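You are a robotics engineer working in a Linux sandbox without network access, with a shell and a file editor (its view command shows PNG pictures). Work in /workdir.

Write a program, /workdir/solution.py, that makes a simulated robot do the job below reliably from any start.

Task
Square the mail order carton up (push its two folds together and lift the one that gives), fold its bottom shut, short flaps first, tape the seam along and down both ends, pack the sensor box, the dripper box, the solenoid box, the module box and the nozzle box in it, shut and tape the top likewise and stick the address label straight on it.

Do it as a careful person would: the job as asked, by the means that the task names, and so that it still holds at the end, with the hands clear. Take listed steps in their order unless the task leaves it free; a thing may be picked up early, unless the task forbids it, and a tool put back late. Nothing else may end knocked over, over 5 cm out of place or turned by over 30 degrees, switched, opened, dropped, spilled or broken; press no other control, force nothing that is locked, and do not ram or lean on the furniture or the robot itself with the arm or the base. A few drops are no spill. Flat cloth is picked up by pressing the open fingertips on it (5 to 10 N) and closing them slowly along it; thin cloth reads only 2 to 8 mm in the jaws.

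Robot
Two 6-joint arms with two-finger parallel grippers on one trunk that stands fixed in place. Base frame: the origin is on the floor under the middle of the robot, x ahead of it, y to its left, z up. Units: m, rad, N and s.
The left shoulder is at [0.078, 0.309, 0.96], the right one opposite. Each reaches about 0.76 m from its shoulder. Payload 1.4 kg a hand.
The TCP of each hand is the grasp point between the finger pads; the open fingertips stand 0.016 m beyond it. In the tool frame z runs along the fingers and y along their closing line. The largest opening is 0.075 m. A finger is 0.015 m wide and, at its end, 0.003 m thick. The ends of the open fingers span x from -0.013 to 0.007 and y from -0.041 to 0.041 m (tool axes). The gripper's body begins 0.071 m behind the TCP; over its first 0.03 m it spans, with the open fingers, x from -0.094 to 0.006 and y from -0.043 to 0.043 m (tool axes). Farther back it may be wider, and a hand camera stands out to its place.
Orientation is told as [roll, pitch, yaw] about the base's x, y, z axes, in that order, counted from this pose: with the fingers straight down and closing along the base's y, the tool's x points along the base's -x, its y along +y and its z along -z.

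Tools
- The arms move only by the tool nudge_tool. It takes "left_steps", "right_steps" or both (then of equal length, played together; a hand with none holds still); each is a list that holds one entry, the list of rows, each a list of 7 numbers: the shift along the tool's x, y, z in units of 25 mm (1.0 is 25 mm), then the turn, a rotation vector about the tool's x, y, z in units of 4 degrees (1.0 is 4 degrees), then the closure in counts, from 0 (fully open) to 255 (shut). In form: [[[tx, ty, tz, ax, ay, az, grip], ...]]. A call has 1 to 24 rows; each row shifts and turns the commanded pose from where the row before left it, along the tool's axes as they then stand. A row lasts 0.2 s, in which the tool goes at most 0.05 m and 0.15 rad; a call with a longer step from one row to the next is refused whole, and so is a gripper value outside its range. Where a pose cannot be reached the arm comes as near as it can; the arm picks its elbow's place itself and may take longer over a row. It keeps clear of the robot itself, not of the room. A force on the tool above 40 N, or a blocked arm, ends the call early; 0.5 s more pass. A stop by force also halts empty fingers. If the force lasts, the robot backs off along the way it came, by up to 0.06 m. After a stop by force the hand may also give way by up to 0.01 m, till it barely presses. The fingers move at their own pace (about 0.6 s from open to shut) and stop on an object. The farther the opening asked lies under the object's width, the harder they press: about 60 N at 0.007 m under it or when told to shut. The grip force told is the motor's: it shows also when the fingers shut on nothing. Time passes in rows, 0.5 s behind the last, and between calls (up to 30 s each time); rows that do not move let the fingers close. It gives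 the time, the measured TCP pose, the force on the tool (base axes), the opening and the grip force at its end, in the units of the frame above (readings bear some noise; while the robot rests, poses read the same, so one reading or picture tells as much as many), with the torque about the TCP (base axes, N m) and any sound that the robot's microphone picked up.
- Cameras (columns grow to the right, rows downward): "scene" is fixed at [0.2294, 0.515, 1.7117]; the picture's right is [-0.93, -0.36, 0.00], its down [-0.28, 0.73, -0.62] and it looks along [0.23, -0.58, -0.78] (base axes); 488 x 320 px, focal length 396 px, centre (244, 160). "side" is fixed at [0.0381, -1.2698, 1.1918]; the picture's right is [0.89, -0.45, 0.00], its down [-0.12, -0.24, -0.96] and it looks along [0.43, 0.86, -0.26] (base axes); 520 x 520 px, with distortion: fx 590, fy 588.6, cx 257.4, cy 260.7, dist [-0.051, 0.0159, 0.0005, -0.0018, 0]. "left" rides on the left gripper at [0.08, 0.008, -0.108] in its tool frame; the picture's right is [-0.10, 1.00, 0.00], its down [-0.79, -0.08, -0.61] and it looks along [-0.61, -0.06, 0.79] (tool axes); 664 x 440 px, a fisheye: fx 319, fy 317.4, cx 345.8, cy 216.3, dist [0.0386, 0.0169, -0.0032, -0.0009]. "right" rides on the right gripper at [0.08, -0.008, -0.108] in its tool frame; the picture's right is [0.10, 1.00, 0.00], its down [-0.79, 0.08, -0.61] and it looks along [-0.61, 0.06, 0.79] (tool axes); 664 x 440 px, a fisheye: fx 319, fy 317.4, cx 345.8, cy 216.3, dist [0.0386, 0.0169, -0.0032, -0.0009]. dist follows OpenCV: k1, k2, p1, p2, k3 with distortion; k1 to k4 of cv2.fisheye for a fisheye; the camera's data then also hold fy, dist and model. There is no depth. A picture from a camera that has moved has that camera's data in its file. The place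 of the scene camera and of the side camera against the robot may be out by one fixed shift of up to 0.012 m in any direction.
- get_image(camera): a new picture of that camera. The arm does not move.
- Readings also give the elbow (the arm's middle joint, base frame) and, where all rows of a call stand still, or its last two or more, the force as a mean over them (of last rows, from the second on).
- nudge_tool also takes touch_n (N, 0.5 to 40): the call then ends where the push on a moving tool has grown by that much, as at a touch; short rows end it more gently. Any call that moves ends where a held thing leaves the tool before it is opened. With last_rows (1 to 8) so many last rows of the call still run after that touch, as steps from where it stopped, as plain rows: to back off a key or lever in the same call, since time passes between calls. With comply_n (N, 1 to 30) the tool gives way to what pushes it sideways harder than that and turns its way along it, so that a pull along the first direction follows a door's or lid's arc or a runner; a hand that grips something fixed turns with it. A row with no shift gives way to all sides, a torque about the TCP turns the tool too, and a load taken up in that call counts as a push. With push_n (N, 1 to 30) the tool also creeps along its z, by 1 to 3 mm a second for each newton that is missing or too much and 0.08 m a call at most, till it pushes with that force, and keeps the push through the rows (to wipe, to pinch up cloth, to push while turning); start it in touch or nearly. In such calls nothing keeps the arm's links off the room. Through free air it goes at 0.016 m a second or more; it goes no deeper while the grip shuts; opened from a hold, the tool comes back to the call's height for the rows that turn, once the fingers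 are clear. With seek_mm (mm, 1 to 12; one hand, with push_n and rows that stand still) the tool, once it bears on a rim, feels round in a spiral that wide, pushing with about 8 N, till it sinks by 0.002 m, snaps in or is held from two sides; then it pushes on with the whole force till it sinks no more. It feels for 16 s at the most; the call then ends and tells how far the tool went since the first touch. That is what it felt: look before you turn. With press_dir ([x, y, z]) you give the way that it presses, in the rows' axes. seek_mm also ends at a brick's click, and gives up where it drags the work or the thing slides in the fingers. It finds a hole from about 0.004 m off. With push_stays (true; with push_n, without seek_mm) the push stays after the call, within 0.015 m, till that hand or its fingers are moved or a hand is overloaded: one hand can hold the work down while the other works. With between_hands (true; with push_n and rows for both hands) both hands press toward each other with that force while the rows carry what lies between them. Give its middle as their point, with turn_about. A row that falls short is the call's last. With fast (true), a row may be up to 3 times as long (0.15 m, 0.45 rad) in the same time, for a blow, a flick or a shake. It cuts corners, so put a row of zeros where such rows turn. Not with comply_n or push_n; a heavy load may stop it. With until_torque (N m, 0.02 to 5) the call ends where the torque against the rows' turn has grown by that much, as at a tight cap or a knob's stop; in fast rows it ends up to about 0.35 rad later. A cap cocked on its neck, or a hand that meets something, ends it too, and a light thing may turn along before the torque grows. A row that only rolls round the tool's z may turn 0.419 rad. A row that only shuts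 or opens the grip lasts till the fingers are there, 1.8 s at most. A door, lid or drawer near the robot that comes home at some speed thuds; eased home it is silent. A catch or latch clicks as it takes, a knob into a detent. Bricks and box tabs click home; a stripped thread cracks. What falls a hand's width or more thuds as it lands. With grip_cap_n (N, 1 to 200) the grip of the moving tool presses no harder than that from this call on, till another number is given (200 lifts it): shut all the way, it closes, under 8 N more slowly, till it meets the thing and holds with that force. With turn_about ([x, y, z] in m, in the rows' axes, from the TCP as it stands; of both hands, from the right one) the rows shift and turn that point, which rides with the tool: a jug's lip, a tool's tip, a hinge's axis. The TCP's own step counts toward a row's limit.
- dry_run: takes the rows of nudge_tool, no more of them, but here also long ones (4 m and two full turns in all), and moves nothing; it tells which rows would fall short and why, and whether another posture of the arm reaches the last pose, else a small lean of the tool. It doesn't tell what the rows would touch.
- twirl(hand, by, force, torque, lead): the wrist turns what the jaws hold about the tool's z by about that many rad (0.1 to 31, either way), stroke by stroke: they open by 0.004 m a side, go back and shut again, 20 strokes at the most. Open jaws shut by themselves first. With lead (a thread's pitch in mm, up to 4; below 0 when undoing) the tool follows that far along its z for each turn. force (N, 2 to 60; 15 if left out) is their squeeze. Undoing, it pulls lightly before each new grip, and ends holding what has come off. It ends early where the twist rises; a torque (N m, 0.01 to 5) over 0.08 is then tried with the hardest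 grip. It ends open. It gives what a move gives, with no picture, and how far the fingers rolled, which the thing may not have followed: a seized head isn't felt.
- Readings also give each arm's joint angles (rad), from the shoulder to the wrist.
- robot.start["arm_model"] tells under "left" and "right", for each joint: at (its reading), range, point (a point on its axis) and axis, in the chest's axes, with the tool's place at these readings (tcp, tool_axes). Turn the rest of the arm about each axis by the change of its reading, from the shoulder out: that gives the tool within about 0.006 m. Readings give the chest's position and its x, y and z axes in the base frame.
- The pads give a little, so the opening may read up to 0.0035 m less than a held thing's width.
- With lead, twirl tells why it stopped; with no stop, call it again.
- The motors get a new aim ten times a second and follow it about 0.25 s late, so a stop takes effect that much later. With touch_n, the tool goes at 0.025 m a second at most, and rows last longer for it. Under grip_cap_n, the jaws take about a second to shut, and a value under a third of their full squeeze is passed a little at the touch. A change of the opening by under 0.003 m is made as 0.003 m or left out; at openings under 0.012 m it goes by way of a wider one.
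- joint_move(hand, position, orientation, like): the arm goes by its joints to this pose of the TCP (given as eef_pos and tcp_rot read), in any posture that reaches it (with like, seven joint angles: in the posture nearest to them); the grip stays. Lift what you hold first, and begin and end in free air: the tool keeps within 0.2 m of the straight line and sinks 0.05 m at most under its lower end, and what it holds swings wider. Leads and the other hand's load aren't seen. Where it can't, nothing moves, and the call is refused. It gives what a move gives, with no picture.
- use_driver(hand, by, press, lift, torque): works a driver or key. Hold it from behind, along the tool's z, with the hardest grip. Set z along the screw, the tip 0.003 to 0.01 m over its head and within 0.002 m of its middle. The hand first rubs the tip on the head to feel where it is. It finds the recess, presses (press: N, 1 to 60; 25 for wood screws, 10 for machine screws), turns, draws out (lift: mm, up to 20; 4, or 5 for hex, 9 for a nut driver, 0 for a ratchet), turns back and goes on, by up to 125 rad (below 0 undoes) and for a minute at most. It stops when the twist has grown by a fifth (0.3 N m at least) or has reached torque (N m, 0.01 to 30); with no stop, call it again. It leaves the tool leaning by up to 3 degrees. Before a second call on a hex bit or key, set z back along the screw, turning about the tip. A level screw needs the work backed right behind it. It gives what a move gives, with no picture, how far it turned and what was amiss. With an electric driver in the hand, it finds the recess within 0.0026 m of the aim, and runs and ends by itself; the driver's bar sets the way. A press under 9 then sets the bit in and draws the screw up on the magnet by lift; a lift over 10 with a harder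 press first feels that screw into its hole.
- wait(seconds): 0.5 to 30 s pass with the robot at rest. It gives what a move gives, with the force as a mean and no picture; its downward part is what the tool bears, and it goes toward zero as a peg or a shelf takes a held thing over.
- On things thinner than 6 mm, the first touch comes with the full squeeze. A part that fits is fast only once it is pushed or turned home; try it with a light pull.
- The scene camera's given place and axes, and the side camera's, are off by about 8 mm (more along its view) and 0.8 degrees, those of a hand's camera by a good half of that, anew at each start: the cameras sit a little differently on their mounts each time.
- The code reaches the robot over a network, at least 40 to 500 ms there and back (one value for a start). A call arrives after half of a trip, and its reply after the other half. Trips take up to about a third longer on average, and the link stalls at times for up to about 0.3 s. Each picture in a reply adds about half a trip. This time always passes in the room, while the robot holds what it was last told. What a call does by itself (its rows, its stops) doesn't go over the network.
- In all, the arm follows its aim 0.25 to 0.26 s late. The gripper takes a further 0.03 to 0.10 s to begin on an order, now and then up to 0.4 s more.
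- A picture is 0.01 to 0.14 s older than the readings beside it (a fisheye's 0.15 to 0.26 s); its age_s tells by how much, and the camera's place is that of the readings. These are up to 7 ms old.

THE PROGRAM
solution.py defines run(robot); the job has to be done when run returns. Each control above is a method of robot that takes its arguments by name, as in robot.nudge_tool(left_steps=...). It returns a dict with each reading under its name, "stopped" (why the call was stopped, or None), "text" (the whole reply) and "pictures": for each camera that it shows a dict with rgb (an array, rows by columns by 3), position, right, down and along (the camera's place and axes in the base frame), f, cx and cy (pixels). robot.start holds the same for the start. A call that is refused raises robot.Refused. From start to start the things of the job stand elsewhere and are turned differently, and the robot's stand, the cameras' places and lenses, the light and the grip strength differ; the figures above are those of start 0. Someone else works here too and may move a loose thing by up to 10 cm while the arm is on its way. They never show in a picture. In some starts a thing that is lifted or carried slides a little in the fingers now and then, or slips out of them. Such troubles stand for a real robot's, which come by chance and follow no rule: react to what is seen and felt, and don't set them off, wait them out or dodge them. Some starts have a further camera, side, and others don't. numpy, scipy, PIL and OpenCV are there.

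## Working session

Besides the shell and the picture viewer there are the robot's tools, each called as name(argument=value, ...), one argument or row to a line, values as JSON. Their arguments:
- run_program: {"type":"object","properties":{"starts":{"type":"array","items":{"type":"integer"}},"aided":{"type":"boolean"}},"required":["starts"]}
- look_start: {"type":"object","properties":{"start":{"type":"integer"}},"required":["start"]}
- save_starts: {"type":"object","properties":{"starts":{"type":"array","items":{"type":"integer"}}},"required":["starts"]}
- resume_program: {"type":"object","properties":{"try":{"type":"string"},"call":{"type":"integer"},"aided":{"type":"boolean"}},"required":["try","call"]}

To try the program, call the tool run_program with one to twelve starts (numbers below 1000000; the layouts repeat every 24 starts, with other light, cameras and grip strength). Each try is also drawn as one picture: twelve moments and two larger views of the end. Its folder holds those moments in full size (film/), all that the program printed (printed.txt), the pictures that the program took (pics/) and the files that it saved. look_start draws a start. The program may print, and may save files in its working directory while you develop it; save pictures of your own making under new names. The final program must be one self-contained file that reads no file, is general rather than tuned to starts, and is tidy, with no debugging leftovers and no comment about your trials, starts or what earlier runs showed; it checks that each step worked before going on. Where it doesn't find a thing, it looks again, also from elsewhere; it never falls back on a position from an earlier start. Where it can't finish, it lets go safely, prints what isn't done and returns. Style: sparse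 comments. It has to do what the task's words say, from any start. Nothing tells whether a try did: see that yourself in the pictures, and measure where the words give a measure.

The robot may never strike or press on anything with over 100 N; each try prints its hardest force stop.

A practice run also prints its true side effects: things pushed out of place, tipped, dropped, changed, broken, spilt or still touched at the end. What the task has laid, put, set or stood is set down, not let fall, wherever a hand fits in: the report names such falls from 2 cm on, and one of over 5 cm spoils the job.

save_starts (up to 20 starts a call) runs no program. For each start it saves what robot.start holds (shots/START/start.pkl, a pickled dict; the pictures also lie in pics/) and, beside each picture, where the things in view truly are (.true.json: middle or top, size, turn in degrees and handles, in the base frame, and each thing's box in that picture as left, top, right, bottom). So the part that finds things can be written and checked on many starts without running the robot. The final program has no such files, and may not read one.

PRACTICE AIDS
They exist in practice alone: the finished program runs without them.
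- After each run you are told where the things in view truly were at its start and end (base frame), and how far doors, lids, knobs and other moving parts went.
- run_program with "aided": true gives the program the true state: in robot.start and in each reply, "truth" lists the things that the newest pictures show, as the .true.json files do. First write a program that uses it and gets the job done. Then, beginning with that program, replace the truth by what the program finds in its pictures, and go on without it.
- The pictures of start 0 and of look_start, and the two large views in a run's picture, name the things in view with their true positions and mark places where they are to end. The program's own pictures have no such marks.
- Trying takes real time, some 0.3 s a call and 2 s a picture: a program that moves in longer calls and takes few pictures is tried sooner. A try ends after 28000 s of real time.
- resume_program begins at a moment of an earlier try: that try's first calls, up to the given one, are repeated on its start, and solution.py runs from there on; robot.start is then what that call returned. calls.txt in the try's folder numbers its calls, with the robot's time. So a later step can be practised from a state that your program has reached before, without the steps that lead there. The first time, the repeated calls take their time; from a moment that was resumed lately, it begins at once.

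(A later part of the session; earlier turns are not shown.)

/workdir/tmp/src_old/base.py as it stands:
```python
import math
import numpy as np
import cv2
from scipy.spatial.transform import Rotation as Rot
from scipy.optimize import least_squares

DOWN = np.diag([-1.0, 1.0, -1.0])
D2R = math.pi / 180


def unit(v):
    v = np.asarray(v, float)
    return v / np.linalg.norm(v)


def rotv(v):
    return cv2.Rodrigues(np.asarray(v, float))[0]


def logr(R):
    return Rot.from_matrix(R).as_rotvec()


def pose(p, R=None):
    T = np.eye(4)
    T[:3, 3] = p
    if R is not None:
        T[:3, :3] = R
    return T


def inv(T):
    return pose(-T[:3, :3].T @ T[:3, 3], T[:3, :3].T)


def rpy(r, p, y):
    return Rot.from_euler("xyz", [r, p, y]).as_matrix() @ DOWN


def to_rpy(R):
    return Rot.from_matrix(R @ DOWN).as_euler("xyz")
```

```bash
cd /workdir; ls; wc -l src/*.py; cat mk.sh
```

```text
exp1.py
exp10.py
exp11.py
exp12.py
exp13.py
exp14.py
exp15.py
exp2.py
exp3.py
exp4.py
exp5.py
exp6.py
exp7.py
exp8.py
exp9.py
last.sh
mk.sh
mont.py
pics
runs
shots
solution.py
src
start0
tmp
   41 src/aid.py
  353 src/arm.py
   91 src/base.py
   59 src/cam.py
  123 src/carton.py
   79 src/dev.py
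  333 src/job.py
   68 src/kin.py
 1147 total
#!/bin/bash
cd /workdir; cat src/base.py src/kin.py src/cam.py src/carton.py src/arm.py src/aid.py src/job.py src/dev.py $1 > solution.py; python3 -c "import solution"
```

```bash
cd /workdir; cat src/base.py src/kin.py src/cam.py src/carton.py
```

```text
import itertools
import math

import cv2
import numpy as np
from scipy.optimize import least_squares
from scipy.spatial.transform import Rotation as Rot

D2R = math.pi / 180
EX, EY, EZ = np.eye(3)
DOWN = np.diag([-1.0, 1.0, -1.0])


class Failed(Exception):
    pass


def norm(v):
    return np.linalg.norm(v, axis=-1)


def unit(v):
    v = np.asarray(v, float)
    return v / norm(v)[..., None]


def rotv(v):
    return cv2.Rodrigues(np.asarray(v, float))[0]


def logr(R):
    return Rot.from_matrix(R).as_rotvec()


def turn(axis, angle):
    angle = np.asarray(angle, float)
    R = np.zeros(angle.shape + (3, 3))
    i, j = (axis + 1) % 3, (axis + 2) % 3
    R[..., axis, axis] = 1
    R[..., i, i] = R[..., j, j] = np.cos(angle)
    R[..., j, i] = np.sin(angle)
    R[..., i, j] = -R[..., j, i]
    return R


def rx(a):
    return turn(0, a)


def ry(a):
    return turn(1, a)


def rz(a):
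    return turn(2, a)


def pose(p, R=np.eye(3)):
    p = np.asarray(p, float)
    T = np.zeros(np.broadcast_shapes(p.shape[:-1], R.shape[:-2]) + (4, 4))
    T[..., :3, :3], T[..., :3, 3], T[..., 3, 3] = R, p, 1
    return T


def inv(T):
    R = np.swapaxes(T[..., :3, :3], -1, -2)
    return pose(-(R @ T[..., :3, 3:])[..., 0], R)


def apply(T, p):
    return np.asarray(p, float) @ T[:3, :3].T + T[:3, 3]


def small(x):
    return pose(x[:3], rotv(x[3:6]))


def between(A, B, t):
    return pose(A[:3, 3] + (B[:3, 3] - A[:3, 3]) * t, A[:3, :3] @ rotv(logr(A[:3, :3].T @ B[:3, :3]) * t))


def apart(A, B):
    return norm(A[:3, 3] - B[:3, 3]), norm(logr(A[:3, :3].T @ B[:3, :3]))


def wrap(a, period=2 * math.pi):
    return (a + period / 2) % period - period / 2


def grid(*axes):
    return np.array(list(itertools.product(*axes)), float).T


# ---------------------------------------------------------------- kinematics
SIDE = {"left": 1.0, "right": -1.0}
UPPER, FORE, FORE_UP, WRIST, HAND, HAND_OFF, TIP = 0.264, 0.245, 0.06, 0.074, 0.1663, 0.044, 0.016
Q_LO = np.array([-2.5, -1.536, -1.30, -3.107, -1.536, -2.059])
Q_HI = np.array([2.5, 2.059, 1.484, -0.035, 1.536, 2.059])


def joints_of(hand, angles):
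    a, s = angles, -SIDE[hand]
    return np.array([s * a[0], a[1], a[3] - math.pi / 2, a[4] - math.pi / 2, s * (a[5] - math.pi / 2), s * a[6]])


def chain(hand, q):
    """Points on the six joint axes, the axes, and the tool pose."""
    R0 = rz(q[..., 0])
    R1 = R0 @ ry(q[..., 1])
    R2 = R1 @ ry(q[..., 2])
    R3 = R2 @ ry(q[..., 3])
    R = R3 @ rx(-q[..., 4]) @ rz(-q[..., 5]) @ DOWN
    p0 = np.array([0.06, 0.3 * SIDE[hand], 0.96]) + 0 * R0[..., 0]
    p1 = p0 + 0.02 * R0[..., 0]
    p2 = p1 + UPPER * R1[..., 2]
    p3 = p2 + FORE * R2[..., 0] + FORE_UP * R2[..., 2]
    p4 = p3 - WRIST * R3[..., 2]
    n = R0[..., 1]
    return (np.stack([p0, p1, p2, p3, p4, p4], -2), np.stack([R0[..., 2], n, n, n, -R3[..., 0], R[..., 2]], -2),
            pose(p4 + HAND * R[..., 2] + HAND_OFF * R[..., 0], R))


def fk(hand, q):
    return chain(hand, q)[2]


def ik(hand, T):
    """Joint angles for a tool pose, and how much farther the arm could stretch."""
    R = T[..., :3, :3]
    w = T[..., :3, 3] - HAND * R[..., 2] - HAND_OFF * R[..., 0] - [0.06, 0.3 * SIDE[hand], 0.96]
    q0 = np.arctan2(w[..., 1], w[..., 0])
    M = rz(-q0) @ R @ DOWN
    tilt = wrap(np.arctan2(M[..., 0, 2], M[..., 2, 2]) + 1) - 1
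    q4 = np.arcsin(np.clip(M[..., 1, 2], -1, 1))
    q5 = -np.arctan2(M[..., 1, 0], M[..., 1, 1])
    r = np.hypot(w[..., 0], w[..., 1]) - 0.02 + WRIST * np.sin(tilt)
    z = w[..., 2] + WRIST * np.cos(tilt)
    fore, d = math.hypot(FORE, FORE_UP), np.hypot(r, z)
    bend = np.arccos(np.clip((d * d - UPPER ** 2 - fore ** 2) / (2 * UPPER * fore), -1, 1))
    q1 = np.arctan2(r, z) - np.arctan2(fore * np.sin(bend), UPPER + fore * np.cos(bend))
    q2 = bend - math.atan2(FORE, FORE_UP)
    return np.stack([q0, q1, q2, tilt - q1 - q2, q4, q5], -1), UPPER + fore - d


def frame(z, x=None, y=None):
    """Tool axes with the fingers along z and the x (or y) axis as near as can be to the given one."""
    z = unit(z)
    y = unit(np.cross(z, x if y is None else np.cross(y, z)))
    z = z + 0 * y
    return np.stack([np.cross(y, z), y, z], -1)


def aimed(heading, lean, roll=0.0):
    """Tool axes that lean from straight down toward a heading, rolled from the camera's being underneath."""
    return rz(heading) @ ry(-np.asarray(lean, float)) @ DOWN @ rz(roll)


def tip_pose(tip, R):
    return pose(np.asarray(tip, float) - TIP * R[..., 2], R)


# ---------------------------------------------------------------- cameras
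class View:
    """One picture with its camera model; T is the camera's pose (x right, y down, z along)."""

    def __init__(self, pic):
        self.rgb = pic["rgb"]
        self.h, self.w = self.rgb.shape[:2]
        self.f = np.array([pic["f"], pic.get("fy", pic["f"])], float)
        self.c = np.array([pic["cx"], pic["cy"]], float)
        self.model = pic.get("model")
        self.dist = np.array(pic.get("dist", [0] * 5), float)
        u, _, vt = np.linalg.svd(np.array([pic["right"], pic["down"], pic["along"]], float).T)
        self.T = pose(pic["position"], u @ vt)

    def _bend(self, th):
        k, t2 = self.dist, th * th
        return th * (1 + t2 * (k[0] + t2 * (k[1] + t2 * (k[2] + t2 * k[3]))))

    def project(self, pts, T=None):
        T = self.T if T is None else T
        p = (np.asarray(pts, float) - T[:3, 3]) @ T[:3, :3]
        if self.model == "fisheye":
            r = np.hypot(p[..., 0], p[..., 1]) + 1e-12
            xy = p[..., :2] * (self._bend(np.minimum(np.arctan2(r, p[..., 2]), 1.7)) / r)[..., None]
        else:
            xy = p[..., :2] / np.maximum(p[..., 2:], 1e-3)
            r2 = np.minimum((xy ** 2).sum(-1, keepdims=True), 2.0)
            xy = xy * (1 + r2 * (self.dist[0] + r2 * self.dist[1]))
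        return xy * self.f + self.c

    def rays(self, uv):
        xy = (np.asarray(uv, float) - self.c) / self.f
        if self.model == "fisheye":
            rd = np.linalg.norm(xy, axis=-1, keepdims=True) + 1e-12
            th = rd.copy()
            for _ in range(8):
                th = th * rd / self._bend(th)
            d = np.concatenate([xy / rd * np.sin(th), np.cos(th)], -1)
        else:
            und = xy
            for _ in range(5):
                r2 = (und ** 2).sum(-1, keepdims=True)
                und = xy / (1 + r2 * (self.dist[0] + r2 * self.dist[1]))
            d = np.concatenate([und, np.ones_like(und[..., :1])], -1)
            d /= np.linalg.norm(d, axis=-1, keepdims=True)
        return d @ self.T[:3, :3].T

    def on_plane(self, uv, z):
        d = self.rays(uv)
        return self.T[:3, 3] + d * ((z - self.T[2, 3]) / np.minimum(d[..., 2:], -1e-3))

    def sample(self, img, uv, border=0):
        uv = np.asarray(uv, np.float32)
        flat = uv.reshape(-1, 2) if uv.ndim != 3 else None
        m = uv if flat is None else flat[None]
        out = cv2.remap(img, m[..., 0], m[..., 1], cv2.INTER_LINEAR, borderValue=(border,) * 3)
        return out if flat is None else out[0].reshape(uv.shape[:-1] + img.shape[2:])


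# ---------------------------------------------------------------- the carton's shape
TABLE = 0.74
LONG, WIDE, CARD = 0.24, 0.17, 0.0035
HIGH_LONG, HIGH_SHORT, FLAP, SLOT = 0.0505, 0.047, 0.0865, 0.002
WALLS = ("front", "right", "back", "left")


def wall_frames(shear):
    """Wall frames in the carton's frame: x from bottom to top, z inward, origin on the card's mid-plane."""
    c, s = math.cos(shear), math.sin(shear)
    corners = np.array([[0, LONG / 2, 0], [0, -LONG / 2, 0], [0, -LONG / 2 - WIDE * c, WIDE * s],
                        [0, LONG / 2 - WIDE * c, WIDE * s]]) + [0, 0, CARD / 2]
    frames = []
    for i, turn in enumerate((0, -shear, math.pi, math.pi - shear)):
        R = rx(turn)
        frames.append(pose((corners[i] + corners[(i + 1) % 4]) / 2 - R[:, 2] * CARD / 2, R))
    return frames


def carton_plates(T, shear, bottom, top):
    """Poses and half sizes of the four walls, the four bottom flaps and the four top flaps."""
    poses, halves = [None] * 12, [None] * 12
    for i, W in enumerate(wall_frames(shear)):
        W = T @ W
        high, half = (HIGH_SHORT, WIDE / 2) if i % 2 else (HIGH_LONG, LONG / 2)
        poses[i], halves[i] = W, (high, half, CARD / 2)
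        for k, end, angle in ((4, -1, bottom[i]), (8, 1, top[i])):
            R = ry(-end * angle)
            poses[k + i] = W @ pose(np.array([end * high, 0, 0]) + end * FLAP / 2 * R[:, 0], R)
            halves[k + i] = (FLAP / 2, half - SLOT, CARD / 2)
    return np.array(poses), np.array(halves)


class Carton:
    """Its frame lies in the front wall: x runs from bottom to top, y along the seams, z toward the back wall."""

    def __init__(self, T, shear=2 * D2R, flaps=np.zeros((2, 4))):
        self.T, self.shear, self.flaps = T, shear, np.array(flaps, float)

    def but(self, **changes):
        return Carton(**{"T": self.T, "shear": self.shear, "flaps": self.flaps, **changes})

    def plates(self):
        return carton_plates(self.T, self.shear, *self.flaps)

    def boxes(self, without=()):
        return [box for i, box in enumerate(zip(*self.plates())) if i not in without]

    @property
    def middle(self):
        return self.T @ pose([0, -WIDE / 2 * math.cos(self.shear), CARD / 2 + WIDE / 2 * math.sin(self.shear)])

    def folded(self, end, walls, angle):
        flaps = self.flaps.copy()
        flaps[end, list(walls)] = angle
        return self.but(flaps=flaps)

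    def on_flap(self, end, wall, radius, along=0.0, off=0.0):
        """A point on the outer face of a flap, counted from its crease."""
        return apply(self.plates()[0][4 + 4 * end + wall], [(2 * end - 1) * (radius - FLAP / 2), along, -CARD / 2 - off])

    @property
    def upper(self):
        return int(self.T[2, 0] > 0)

    def moved(self, M):
        self.T = M @ self.T


def hit_depth(origin, dirs, poses, halves):
    """Distance along each ray to each box (inf where it misses)."""
    o = np.einsum("bij,bi->bj", poses[:, :3, :3], origin - poses[:, :3, 3])
    d = np.einsum("ni,bij->nbj", dirs, poses[:, :3, :3])
    d = np.where(np.abs(d) < 1e-9, 1e-9, d)
    a, b = (-halves - o) / d, (halves - o) / d
    near, far = np.minimum(a, b).max(-1), np.maximum(a, b).min(-1)
    return np.where((near <= far) & (far > 0), np.maximum(near, 0), np.inf)


def edge_samples(halves, step):
    """Points along the boxes' edges: box index, place and direction in the box's frame."""
    idx, pts, dirs = [], [], []
    for b, h in enumerate(halves):
        for a in range(3):
            if h[a] < 0.005:
                continue
            n = max(2, int(2 * h[a] / step))
            for s1 in (-1, 1):
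                for s2 in (-1, 1):
                    p = np.zeros((n, 3))
                    p[:, a] = (np.arange(n) + 0.5) / n * 2 - 1
                    p[:, (a + 1) % 3], p[:, (a + 2) % 3] = s1, s2
                    pts.append(p * h)
                    dirs.append(np.tile(np.eye(3)[a], (n, 1)))
                    idx += [b] * n
    return np.array(idx), np.vstack(pts), np.vstack(dirs)


def place(poses, idx, pts):
    return np.einsum("nij,nj->ni", poses[idx, :3, :3], pts) + poses[idx, :3, 3]


def outline(view, poses, halves, step=0.008):
    """Edge samples that lie on the boxes' silhouette in this view, with their outward picture normals."""
    idx, pts, dirs = edge_samples(halves, step)
    P = place(poses, idx, pts)
    uv = view.project(P)
    tan = view.project(place(poses, idx, pts + dirs * 0.002)) - uv
    size = np.linalg.norm(tan, axis=1)
    keep = (uv[:, 0] > 6) & (uv[:, 0] < view.w - 7) & (uv[:, 1] > 6) & (uv[:, 1] < view.h - 7) & (size > 0.15)
    idx, pts, uv, tan = idx[keep], pts[keep], uv[keep], tan[keep] / size[keep, None]
    n = np.stack([-tan[:, 1], tan[:, 0]], 1)
    eye = view.T[:3, 3]

    def covered(off):
        return np.isfinite(hit_depth(eye, view.rays(uv + n * off), poses, halves)).any(1)

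    plus, minus = covered(0.1) | covered(3.0), covered(-0.1) | covered(-3.0)
    keep = plus != minus
    n[plus] *= -1
    return idx[keep], pts[keep], uv[keep], n[keep]
```

```bash
cd /workdir; cat src/arm.py src/aid.py src/dev.py
```

```text
# ---------------------------------------------------------------- arms
LEADS = np.array([[0.0] * 6, [0.006, 0.025, 0.017, 0.022, 0.018, 0.016], [-0.006, -0.028, -0.027, -0.023, -0.018, -0.016]])
FINE = np.array([0.0015, 0.0015, 0.002, 0.003, 0.004, 0.006])
STIFF = np.array([80.0, 80.0, 80.0, 10.0, 10.0, 10.0])
# calibration: joint zeros, camera mount, sag per N m, gear play, arm mount
CAL_MEAN = np.r_[np.zeros(12), 0, 0.0004, 0.0004, 0.008, 0.012, 0, -0.003, -0.001, -0.0006, -0.0013, -0.0017, -0.0015,
                 0, 0, -0.003, -0.002, -0.015, 0]
CAL_SIGMA = np.r_[0.008, 0.02, 0.025, 0.05, 0.035, 0.06, [0.003] * 3, [0.005] * 3, 1e-4, 0.0008, 0.001, 0.002, 0.003,
                  1e-4, [0.0007] * 6, [0.012] * 2, 0.005, 0.004, 0.008, 0.002]
# spheres (x, y, z, radius) that fill a finger, counted from its pad, and the rest of the hand
FINGER = np.array([[0, 0.002, 0.012, 0.004], [-0.003, 0.003, -0.002, 0.007], [-0.008, 0.006, -0.02, 0.011],
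                   [-0.014, 0.008, -0.037, 0.014], [-0.009, 0.011, -0.055, 0.014], [-0.036, 0.008, -0.052, 0.015],
                   [-0.06, 0.006, -0.058, 0.012], [-0.084, 0.004, -0.061, 0.010]])
FINGER_HULL = np.array([[x, y * w, -0.074] for x, w in ((0.005, 0.024), (-0.094, 0.01)) for y in (-1, 1)])
PALM = np.array([[x, y, -0.083, 0.02] for x in (-0.012, -0.044, -0.076) for y in (-0.026, 0.026)]
                + [[-0.044, 0, z, 0.033] for z in (-0.11, -0.14, -0.172)]
                + [[0.01, 0, -0.13, 0.01], [0.045, 0, -0.128, 0.01], [0.088, 0, -0.122, 0.02]])


def camera_mount(hand):
    s = SIDE[hand]
    along = unit([-0.609, -0.0595 * s, 0.791])
    return pose([0.0797, 0.0083 * s, -0.108], frame(along, x=[-0.0975 * s, 0.9952, 0.0005]))


def load_torques(points, axes, at, force):
    return (np.cross(axes, at[..., None, :] - points) * force).sum(-1)


def weight_torques(hand, q, load=None):
    """Joint torques from the arm's own weight and from a held load (mass, place in the tool's frame)."""
    pts, axes, T = chain(hand, q)
    p1, p2, p3, p4 = np.moveaxis(pts, -2, 0)[1:5]
    parts = [(1, (p1 + p2) / 2, 1.0), (2, p2 * 0.55 + p3 * 0.45, 1.0), (3, (p3 + p4) / 2, 0.45), (4, p4, 0.4),
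             (5, p4 + T[..., :3, 2] * 0.07, 0.65)]
    if load:
        parts.append((5, T[..., :3, 3] + T[..., :3, :3] @ load[1], load[0]))
    return sum(load_torques(pts, axes, p, -9.81 * m * EZ) * (np.arange(6) <= j) for j, p, m in parts)


def arm_mount(hand, cal):
    base = pose([0.06, 0.3 * SIDE[hand], 0.92])
    return base @ small(cal[24:30]) @ inv(base)


def true_pose(hand, cal, q, tau, play):
    return arm_mount(hand, cal) @ fk(hand, q + cal[:6] + cal[12:18] * tau + cal[18:24] * play)


class Arm:
    def __init__(self, hand):
        self.hand, self.side = hand, SIDE[hand]
        self.base = np.array([0.06, 0.3 * self.side, 0.96])
        self.cal = CAL_MEAN.copy()
        self.grip, self.gap = 0.0, 0.075
        self.load = self.push = self.held = None
        self.point = TIP * EZ
        self.q = self.q_cmd = self.goal = None
        self.play, self.way = np.zeros(6), np.zeros(6, int)
        self.leads = LEADS.copy()
        self.force = np.zeros(3)

    def read(self, reply):
        q = joints_of(self.hand, reply[self.hand + "_joint angles"])
        if self.q is not None:
            self.play = np.clip(self.play + (q - self.q) / 0.004, -1, 1)
        self.q = q
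        self.gap = reply[self.hand + "_finger_gap"]
        self.force = np.array(reply[self.hand + "_contact_force"])

    def state(self):
        return self.q, weight_torques(self.hand, self.q, self.load) + self.push_torques(self.q), self.play

    def push_torques(self, q):
        if self.push is None:
            return 0.0
        pts, axes, T = chain(self.hand, q)
        return load_torques(pts, axes, T[..., :3, 3] + T[..., :3, :3] @ self.point, -self.push)

    def at(self, q):
        return true_pose(self.hand, self.cal, q, weight_torques(self.hand, q, self.load), 0.0)

    @property
    def T(self):
        return true_pose(self.hand, self.cal, *self.state())

    @property
    def tip(self):
        return apply(self.T, TIP * EZ)

    @property
    def mount(self):
        return camera_mount(self.hand) @ small(self.cal[6:12])

    def heading(self, p):
        return math.atan2(p[1] - self.base[1], p[0] - self.base[0])

    def solve(self, T):
        """Joint readings at which the tool truly has this pose, and their margin to the limits."""
        q, stretch = ik(self.hand, inv(arm_mount(self.hand, self.cal)) @ T)
        q = q - self.cal[:6] - self.cal[12:18] * (weight_torques(self.hand, q, self.load) + self.push_torques(q))
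        return q, np.minimum(np.minimum(q - Q_LO, Q_HI - q).min(-1), 8 * (stretch - 0.004))

    def body(self, q, gap=None):
        """Centres and radii of spheres that fill the arm and what it holds; the fingertips come first."""
        pts, axes, T = chain(self.hand, q + self.cal[:6])
        finger = FINGER + [0, (self.gap if gap is None else gap) / 2, 0, 0]
        local = [np.stack([finger, finger * [1, -1, 1, 1]], 1).reshape(-1, 4), PALM]
        local = np.vstack(local + ([] if self.held is None else [self.held]))
        p1, p2, p3, p4 = np.moveaxis(pts, -2, 0)[1:5]
        knee = p2 + FORE_UP * unit(np.cross(p3 - p2, axes[..., 1, :]))
        links = [(p4 - 0.062 * axes[..., 4, :], 0.042), (p3, 0.046), (p2, 0.056), (knee, 0.046)]
        links += [(p3 + (knee - p3) * t, 0.032) for t in (0.2, 0.4, 0.6, 0.8)]
        links += [(p1 + (p2 - p1) * t, 0.045) for t in (0.25, 0.5, 0.75)]
        centres = np.concatenate([local[:, :3] @ np.swapaxes(T[..., :3, :3], -1, -2) + T[..., None, :3, 3],
                                  np.stack([p for p, _ in links], -2)], -2)
        return apply(arm_mount(self.hand, self.cal), centres), np.r_[local[:, 3], [r for _, r in links]]

    def commands(self, qs):
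        """Motor aims that lead the wanted joint path by the friction's lag and by the give under load and push."""
        qs = np.array(qs)
        give = (weight_torques(self.hand, qs, self.load) - weight_torques(self.hand, qs) + self.push_torques(qs)) / STIFF
        leads, here = [], self.q
        for q in qs:
            moves = np.abs(q - here) > FINE
            self.way = np.where(moves, np.sign(q - here), self.way).astype(int)
            here = np.where(moves, q, here)
            leads.append(self.leads[self.way, np.arange(6)])
        self.wanted = qs[-1]
        return np.clip(qs + leads - give, Q_LO + 0.005, Q_HI - 0.005)

    def learn(self, gain):
        """Corrects the leads by what a move through free air has left over."""
        self.leads[self.way, np.arange(6)] += gain * np.clip(self.wanted - self.q, -0.02, 0.02)
        self.leads = np.clip(self.leads, LEADS - 0.025, LEADS + 0.025)

    @property
    def miss(self):
        return norm(apply(self.T, self.point) - apply(self.goal, self.point))


def closure(gap):
    return float(np.clip(255 * (1 - gap / 0.075), 0, 255))


def between_joints(a, b, t):
    return a + (b - a) * t


def box_distance(points, boxes):
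    """Signed distance from points to the nearest of the boxes, given as pairs of pose and half sizes."""
    best = np.full(points.shape[:-1], 1.0)
    for T, half in boxes:
        d = np.abs((points - T[:3, 3]) @ T[:3, :3]) - half
        best = np.minimum(best, norm(np.maximum(d, 0)) + np.minimum(d.max(-1), 0))
    return best


class Robot:
    """Moves both arms along paths of true tool poses."""

    def __init__(self, link):
        self.link = link
        self.left, self.right = Arm("left"), Arm("right")
        self.arms = (self.left, self.right)
        self.rng = np.random.default_rng(0)
        self.read(link.start)

    def other(self, arm):
        return self.right if arm is self.left else self.left

    def read(self, reply):
        for arm in self.arms:
            arm.read(reply)
        return reply

    def sync(self, arm):
        T = fk(arm.hand, np.clip(arm.q, Q_LO + 0.01, Q_HI - 0.01))
        angles = Rot.from_matrix(T[:3, :3] @ DOWN).as_euler("xyz")
        self.read(self.link.joint_move(hand=arm.hand, position=T[:3, 3].tolist(), orientation=angles.tolist()))
        arm.q_cmd, arm.goal = ik(arm.hand, T)[0], arm.T

    def play(self, paths, hold=1, grips=None):
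        """Plays joint paths of equal length, one entry a row; tells whether the robot got through."""
        aims = {arm: np.vstack([arm.q_cmd, arm.commands(qs)]) for arm, qs in paths.items()}
        count = len(next(iter(aims.values())))
        parts = np.ones(count - 1)
        for arm, qs in aims.items():
            T = fk(arm.hand, qs)
            D = inv(T[:-1]) @ T[1:]
            parts = np.maximum(parts, np.ceil(np.maximum(norm(D[:, :3, 3]) / 0.044, norm(logr(D[:, :3, :3])) / 0.13)))
        at = np.r_[np.concatenate([i + np.arange(n) / n for i, n in enumerate(parts)]), [count - 1] * (hold + 1)]
        rows = {}
        for arm, qs in aims.items():
            aims[arm] = np.array([np.interp(at, np.arange(count), joint) for joint in qs.T]).T
            T = fk(arm.hand, aims[arm])
            D = inv(T[:-1]) @ T[1:]
            rows[arm] = np.c_[D[:, :3, 3] / 0.025, logr(D[:, :3, :3]) / (4 * D2R), np.full(len(D), arm.grip)]
            if grips and arm in grips:
                rows[arm][-hold - 2:, 6] = arm.grip = closure(grips[arm])
        for k in range(0, len(at) - 1, 24):
            reply = self.read(self.link.nudge_tool(**{a.hand + "_steps": [rows[a][k:k + 24].tolist()] for a in rows}))
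            for arm in rows:
                arm.q_cmd = aims[arm][k + 1:k + 25][-1]
            if reply["stopped"] or "short" in reply["text"]:
                print("stopped:", reply["stopped"], [l[:200] for l in reply["text"].split("\n") if "short" in l])
                for arm in rows:
                    self.sync(arm)
                return False
        return True

    def follow(self, ways, speed=0.12, hold=1, grips=None):
        """Moves through tool poses on straight lines; two hands go through their lists in step."""
        ways = {arm: [arm.goal, *np.reshape(w, (-1, 4, 4))] for arm, w in ways.items()}
        poses = {arm: [] for arm in ways}
        for i in range(1, max(len(w) for w in ways.values())):
            legs = {arm: (w[min(i, len(w)) - 1], w[min(i, len(w) - 1)]) for arm, w in ways.items()}
            n = max(1, *(math.ceil(max(d, a / 4) / speed / 0.2 - 0.1) for d, a in (apart(*g) for g in legs.values())))
            for arm, (A, B) in legs.items():
                poses[arm] += [between(A, B, (k + 1) / n) for k in range(n)]
        paths = {}
        for arm, w in poses.items():
            paths[arm], margin = arm.solve(np.array(w))
            if margin.min() < -0.2:
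                raise Failed("a pose is out of the %s arm's reach" % arm.hand)
            if margin.min() < 0: print('   reach', arm.hand, margin.min().round(2), paths[arm][margin.argmin()])  #dev
        for arm, w in ways.items():
            arm.goal = w[-1]
        return self.play(paths, hold, grips)

    def settle(self, *arms, hold=2):
        """Takes up what is left between the tools and their goals."""
        return self.play({arm: [arm.solve(arm.goal)[0]] for arm in arms}, hold)

    def refine(self, *arms, within=0.0015):
        """Brings tools that touch nothing close to their goals."""
        for _ in range(3):
            arms = [arm for arm in arms if arm.miss > within]
            if not arms:
                break
            for arm in arms:
                arm.learn(0.8)
            self.settle(*arms, hold=1)

    def jaws(self, gaps, **options):
        for arm, gap in gaps.items():
            arm.grip = closure(gap)
        self.read(self.link.nudge_tool(**{a.hand + "_steps": [[[0.0] * 6 + [a.grip]] * 2] for a in gaps}, **options))

    def clearance(self, arm, q, avoid, touch=(), gap=None, partner=True):
        """Room between the arm and the boxes to avoid, those that its fingertips may touch, and the other arm."""
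        centres, radii = arm.body(q, gap)
        room = (box_distance(centres, avoid) - radii).min(-1)
        room = np.minimum(room, (box_distance(centres[..., 4:, :], touch) - radii[4:]).min(-1) + 0.006)
        if partner is not False:
            other = self.other(arm)
            far, size = other.body(other.q if partner is True else partner)
            d = (centres ** 2).sum(-1)[..., None] + (far ** 2).sum(-1) - 2 * centres @ far.T
            room = np.minimum(room, (np.sqrt(np.maximum(d, 0)) - size - radii[:, None]).min((-1, -2)) - 0.01)
        return room

    def rate(self, arm, options, avoid, touch=(), gap=None, partner=True, keep=600, cost=0.0):
        """Scores rows of tool poses by their worst joint margin and room; 1 is ample, below 0 won't do."""
        q, margin = arm.solve(options)
        score = np.minimum(margin.min(-1) / 0.2, 1)
        best = np.argsort(cost - score)[:keep]
        best = best[score[best] > -0.5]
        room = np.full(len(score), -9.0)
        room[best] = self.clearance(arm, q[best], avoid, touch, gap, partner).min(-1) / 0.015
        return np.where(score > -0.5, np.minimum(score, room), score - 9)

    def choose(self, arm, options, avoid, touch=(), gap=None, partner=True, cost=0.0, what="a move"):
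        score = self.rate(arm, options, avoid, touch, gap, partner, cost=cost)
        k = np.argmax(score - cost - 10 * (score < -0.3))
        if score[k] < 0.6: print('   tight', what, arm.hand, score[k].round(2), arm.solve(options[k])[1].min().round(2))  #dev
        if score[k] < -0.3:
            raise Failed("the %s arm has no posture for %s" % (arm.hand, what))
        return k

    def thread(self, arm, options, avoid, touch, gap, partner=None, cost=0.0, what="a move"):
        """Picks one tool pose for each waypoint, so that all have room and each lies near the one before."""
        layers = []
        for k, poses in enumerate(options):
            score = self.rate(arm, poses[:, None], avoid[k], touch[k], gap, False if partner is None else partner[k], 900)
            price = np.broadcast_to(cost, options.shape[:2])[k] + 2 * (1 - score) ** 2
            best = np.argsort(price)[:400]
            q, total, back = arm.solve(poses[best])[0], price[best], None
            if layers:
                step = ((q[:, None] - layers[-1][1]) ** 2).sum(-1)
                sums = layers[-1][2] + 2 * step + 4 * step ** 2
                total, back = total + sums.min(1), sums.argmin(1)
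            layers.append((best, q, total, back, score[best]))
        i, way, worst = layers[-1][2].argmin(), [], 1.0
        for poses, (best, _, _, back, score) in zip(options[::-1], layers[::-1]):
            way.append(poses[best[i]])
            worst, i = min(worst, score[i]), i if back is None else back[i]
        if worst < 0.6: print('   tight', what, arm.hand, round(worst, 2))  #dev
        if worst < -0.4:
            raise Failed("the %s arm has no posture for %s" % (arm.hand, what))
        return np.array(way[::-1])

    def route(self, arm, end, avoid, gap):
        """Joint waypoints to the end that keep clear of things, from two trees grown toward each other."""
        ends = np.array([arm.q, end])
        own = self.clearance(arm, ends, avoid, gap=gap)

        def advance(a, b):
            qs = a + (b - a) * np.linspace(0, 1, 3 + int(np.abs(b - a).max() / 0.05))[:, None]
            near = np.abs(qs[:, None] - ends).max(-1)
            need = np.minimum(room, (np.minimum(own, room) - 0.003 + 0.04 * near).min(-1))
            blocked = np.flatnonzero(self.clearance(arm, qs, avoid, gap=gap) < need)
            return (b, True) if not len(blocked) else (qs[max(0, blocked[0] - 2)], False)

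        def extend(tree, q):
            parent = min(tree, key=lambda node: norm(node[-1] - q))
            q, arrived = advance(parent[-1], q)
            if arrived or norm(q - parent[-1]) > 0.05:
                tree.append(parent + [q])
                return tree[-1], arrived
            return parent, False

        for room in (0.025, 0.016, 0.009):
            if advance(*ends)[1]:
                return [end]
            trees = [[[q]] for q in ends]
            for i in range(300):
                side = i % 2
                q = between_joints(ends[side], ends[1 - side], self.rng.random() ** 2)
                q = q + self.rng.normal(size=6) * [0.3, 0.4, 0.4, 0.4, 0.3, 0.3] + [0, -0.3, 0, 0, 0, 0]
                first = extend(trees[side], np.clip(q, Q_LO + 0.1, Q_HI - 0.1))[0]
                second, met = extend(trees[1 - side], first[-1])
                if met:
                    path = (first + second[-2::-1])[::1 - 2 * side]
                    for _ in range(40):
                        (j, s), (k, t) = (divmod(x, 1) for x in np.sort(self.rng.random(2)) * (len(path) - 1))
                        j, k = int(j), int(k)
                        a, b = between_joints(*path[j:j + 2], s), between_joints(*path[k:k + 2], t)
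                        if k > j and advance(a, b)[1]:
                            path = path[:j + 1] + [a, b] + path[k + 1:]
                    return path[1:]
        raise Failed("the %s arm finds no free way" % arm.hand)

    def go(self, arm, T, avoid, gap=None, pace=0.13, hold=1):
        """Moves to a tool pose by the joints, round whatever is in the way."""
        end = np.clip(arm.solve(T)[0], Q_LO + 0.02, Q_HI - 0.02)
        path = np.array([arm.q] + self.route(arm, end, avoid, arm.gap))
        length = np.r_[0, np.cumsum(np.abs(np.diff(path, axis=0)).max(-1) + 1e-6)]
        at = np.linspace(0, length[-1], math.ceil(length[-1] / pace) + 1)[1:]
        arm.goal = T
        return self.play({arm: np.array([np.interp(at, length, joint) for joint in path.T]).T}, hold,
                         None if gap is None else {arm: gap})


class Aided:
    """true state in place of pictures"""
    def aid_start(self):
        T = self.link.truth
        c = T['carton']
        self.carton = Carton(pose([*c['centre'][:2], TABLE + CARD / 2], rz((c['yaw'] + 90) * D2R)))
        self.edge = 0.345
        self.things = {}
        for n, t in T.items():
            if n.endswith(' box'):
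                self.things[n] = (pose(t['centre'], rz(t['yaw'] * D2R)), np.array(t['size']) / 2)
        l = T['address label']; P = pose(l['centre'], rz((l['yaw'] + 90) * D2R))
        self.things['feeder'] = (P @ pose([0.015, 0, -0.0375]), np.array([0.072, 0.06, 0.0375]))
        self.gun = pose([0.564, -0.616, 0.769], rz(10 * D2R))
        self.things['board'] = (pose([0.93, -0.3, 0.9]), np.array([0.08, 0.26, 0.2]))
    def see_carton(self, tag='', cams=('scene', 'side')):
        seen = {}
        for cam in cams:
            r = self.link.get_image(camera=cam)
            if tag: cv2.imwrite('%s_%s.png' % (tag, cam), r['pictures'][cam]['rgb'][..., ::-1])
            seen.update({t['name'].replace('mail order ', ''): t for t in r['truth']})
        c = self.carton
        for n, t in seen.items():
            w = n.split()
            if w[0] != 'carton' or 'now' not in t: continue
            if w[2] == 'wall': c.shear = (180 - t['now'] if w[1] == 'back' else t['now']) * D2R
            else: c.flaps[int(w[2] == 'top'), WALLS.index(w[1])] = t['now'] * D2R
        idx, P = ([0], [seen['carton']['centre']]) if 'carton' in seen else ([], [])
        for n, t in seen.items():
            w = n.split()
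            if w[0] == 'carton' and 'now' in t:
                idx.append(WALLS.index(w[1]) + {'wall': 0, 'bottom': 4, 'top': 8}[w[2]]); P.append(t['centre'])
        if len(idx) < 3: print('few parts seen'); return c
        loc = c.but(T=np.eye(4)).plates()[0][idx, :3, 3]; P = np.array(P)
        R = Rot.align_vectors(P - P.mean(0), loc - loc.mean(0))[0].as_matrix()
        c.T = pose(P.mean(0) - R @ loc.mean(0), R)
        m = c.middle
        print('[%d %.0fs] %s mid %s X %s Y %s shear %.0f flaps %s %s' % (self.link.n, self.link.t, tag, m[:3, 3], m[:3, 0].round(2), m[:3, 1].round(2), c.shear / D2R, *(c.flaps / D2R).round().astype(int)))
        return c


import pickle, os, time
np.set_printoptions(precision=3, suppress=True, linewidth=200)
class Link:
    def __init__(self, robot, n=0):
        self.robot, self.n, self.start, self.Refused = robot, n, robot.start, robot.Refused
        self.truth = {}; self.t = 0
        self.note(robot.start)
    def note(self, r):
        for t in r.get('truth', []) or []:
            self.truth[t['name'].replace('mail order ', '')] = t
    def __getattr__(self, name):
        def call(**kw):
            r = getattr(self.robot, name)(**kw)
            self.n += 1; self.note(r); self.last = r; self.t = r.get('time_s', self.t)
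            for line in r['text'].split('\n'):
                if 'heard' in line or 'sound' in line: print('   [%d] %s' % (self.n, line))
            return r
        return call

def save(b, name):
    d = {k: v for k, v in b.__dict__.items() if k != 'link'}
    pickle.dump((b.link.n, pack(d), b.link.truth), open('ck_%s.pkl' % name, 'wb'))
    print('checkpoint', name, 'call', b.link.n)
def pack(d):
    import io
    class P(pickle.Pickler):
        def reducer_override(self, o):
            if type(o).__name__ in ('Arm', 'Carton', 'View'): return (dict, ([('_cls', type(o).__name__)] + list(o.__dict__.items()),))
            return NotImplemented
    f = io.BytesIO(); P(f).dump(d); return f.getvalue()
def unpack(o, memo):
    if isinstance(o, dict) and '_cls' in o:
        if id(o) not in memo:
            x = memo[id(o)] = object.__new__(globals()[o['_cls']]); x.__dict__.update({k: unpack(v, memo) for k, v in o.items() if k != '_cls'})
        return memo[id(o)]
    if isinstance(o, dict): return {k: unpack(v, memo) for k, v in o.items()}
    if isinstance(o, (list, tuple)): return type(o)(unpack(v, memo) for v in o)
    return o
def load(robot, run, name):
    import glob
    n, d, truth = pickle.load(open(glob.glob('/workdir/runs/%03d_*/ck_%s.pkl' % (run, name))[0], 'rb'))
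    b = Job.__new__(Job); b.__dict__.update(unpack(pickle.loads(d), {}))
    b.link = Link(robot, n); b.link.truth = {**truth, **b.link.truth}
    return b
def fresh(robot, s=0):
    b = Job(Link(robot))
    for a in b.arms:
        a.cal = pickle.load(open('/workdir/tmp/cal%d%s.pkl' % (s, a.hand), 'rb'))[:30]
        b.sync(a)
    b.aid_start()
    return b
def pics(b,tag,cams=('side',)):
    for c in cams:
        r=b.link.get_image(camera=c); cv2.imwrite('%s_%s.png'%(tag,c),r['pictures'][c]['rgb'][...,::-1])
def errs(b):
    for a in b.arms:
        if a.hand[0] in getattr(b, 'shown', 'lr'): print('     ', a.hand[0], 'err mm', ((a.T - a.goal)[:3, 3] * 1e3).round(0), 'deg', (logr(a.T[:3, :3] @ a.goal[:3, :3].T) / D2R).round(0), 'F', a.force, 'gap', a.gap)
def felt(a):
    pts, axes, T = chain(a.hand, a.q)
    J = np.cross(axes, apply(T, a.point) - pts)
    tau = STIFF * (a.q_cmd - a.leads[a.way, np.arange(6)] - a.q) - (weight_torques(a.hand, a.q, a.load) - weight_torques(a.hand, a.q)) * -1
    w = np.array([1, .5, .6, 3, 4, 4.])
    return np.linalg.lstsq(J * w[:, None], tau * w, rcond=None)[0]
def gunshot(b,tag,S,cams=('side','scene')):
    R=b.right; p=apply(inv(S),apply(R.T,R.point)); tr=''
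    for cam in cams:
        r=b.link.get_image(camera=cam); cv2.imwrite('%s_%s.png'%(tag,cam),r['pictures'][cam]['rgb'][...,::-1])
        for t in r['truth']:
            if 'tape' in t['name'] and 'gun' not in t['name']: tr=str(t)[:300]
    G=inv(S)@R.T@inv(b.grasp)
    print(' [%d]'%b.link.n,tag,'roller',(p*1e3).round(0),'tilt %.0f'%(math.atan2(G[0,0],-G[2,0])/D2R),'F',(felt(R)@S[:3,:3]).round(1),'gap',R.gap,tr)
def peek(b,arm,target,eye_dir,dist,tag):
    """points the hand's camera at a target from a direction"""
    d=unit(eye_dir); roll,j1,j2=grid(np.arange(-180,180,15)*D2R,(-0.3,0,0.3),(-0.5,-0.25,0))
    up=np.array([-d[1],d[0],0.]); C=pose(np.array(target)+d*dist,frame(-d,x=up)@rz(roll)@ry(j1)@rx(j2))
    T=C@inv(arm.mount); k=b.choose(arm,T[:,None],b.everything(),cost=abs(j1)+abs(j2))
    b.reach(arm,T[k]); r=b.link.get_image(camera=arm.hand); cv2.imwrite(tag+'.png',r['pictures'][arm.hand]['rgb'][...,::-1])
```

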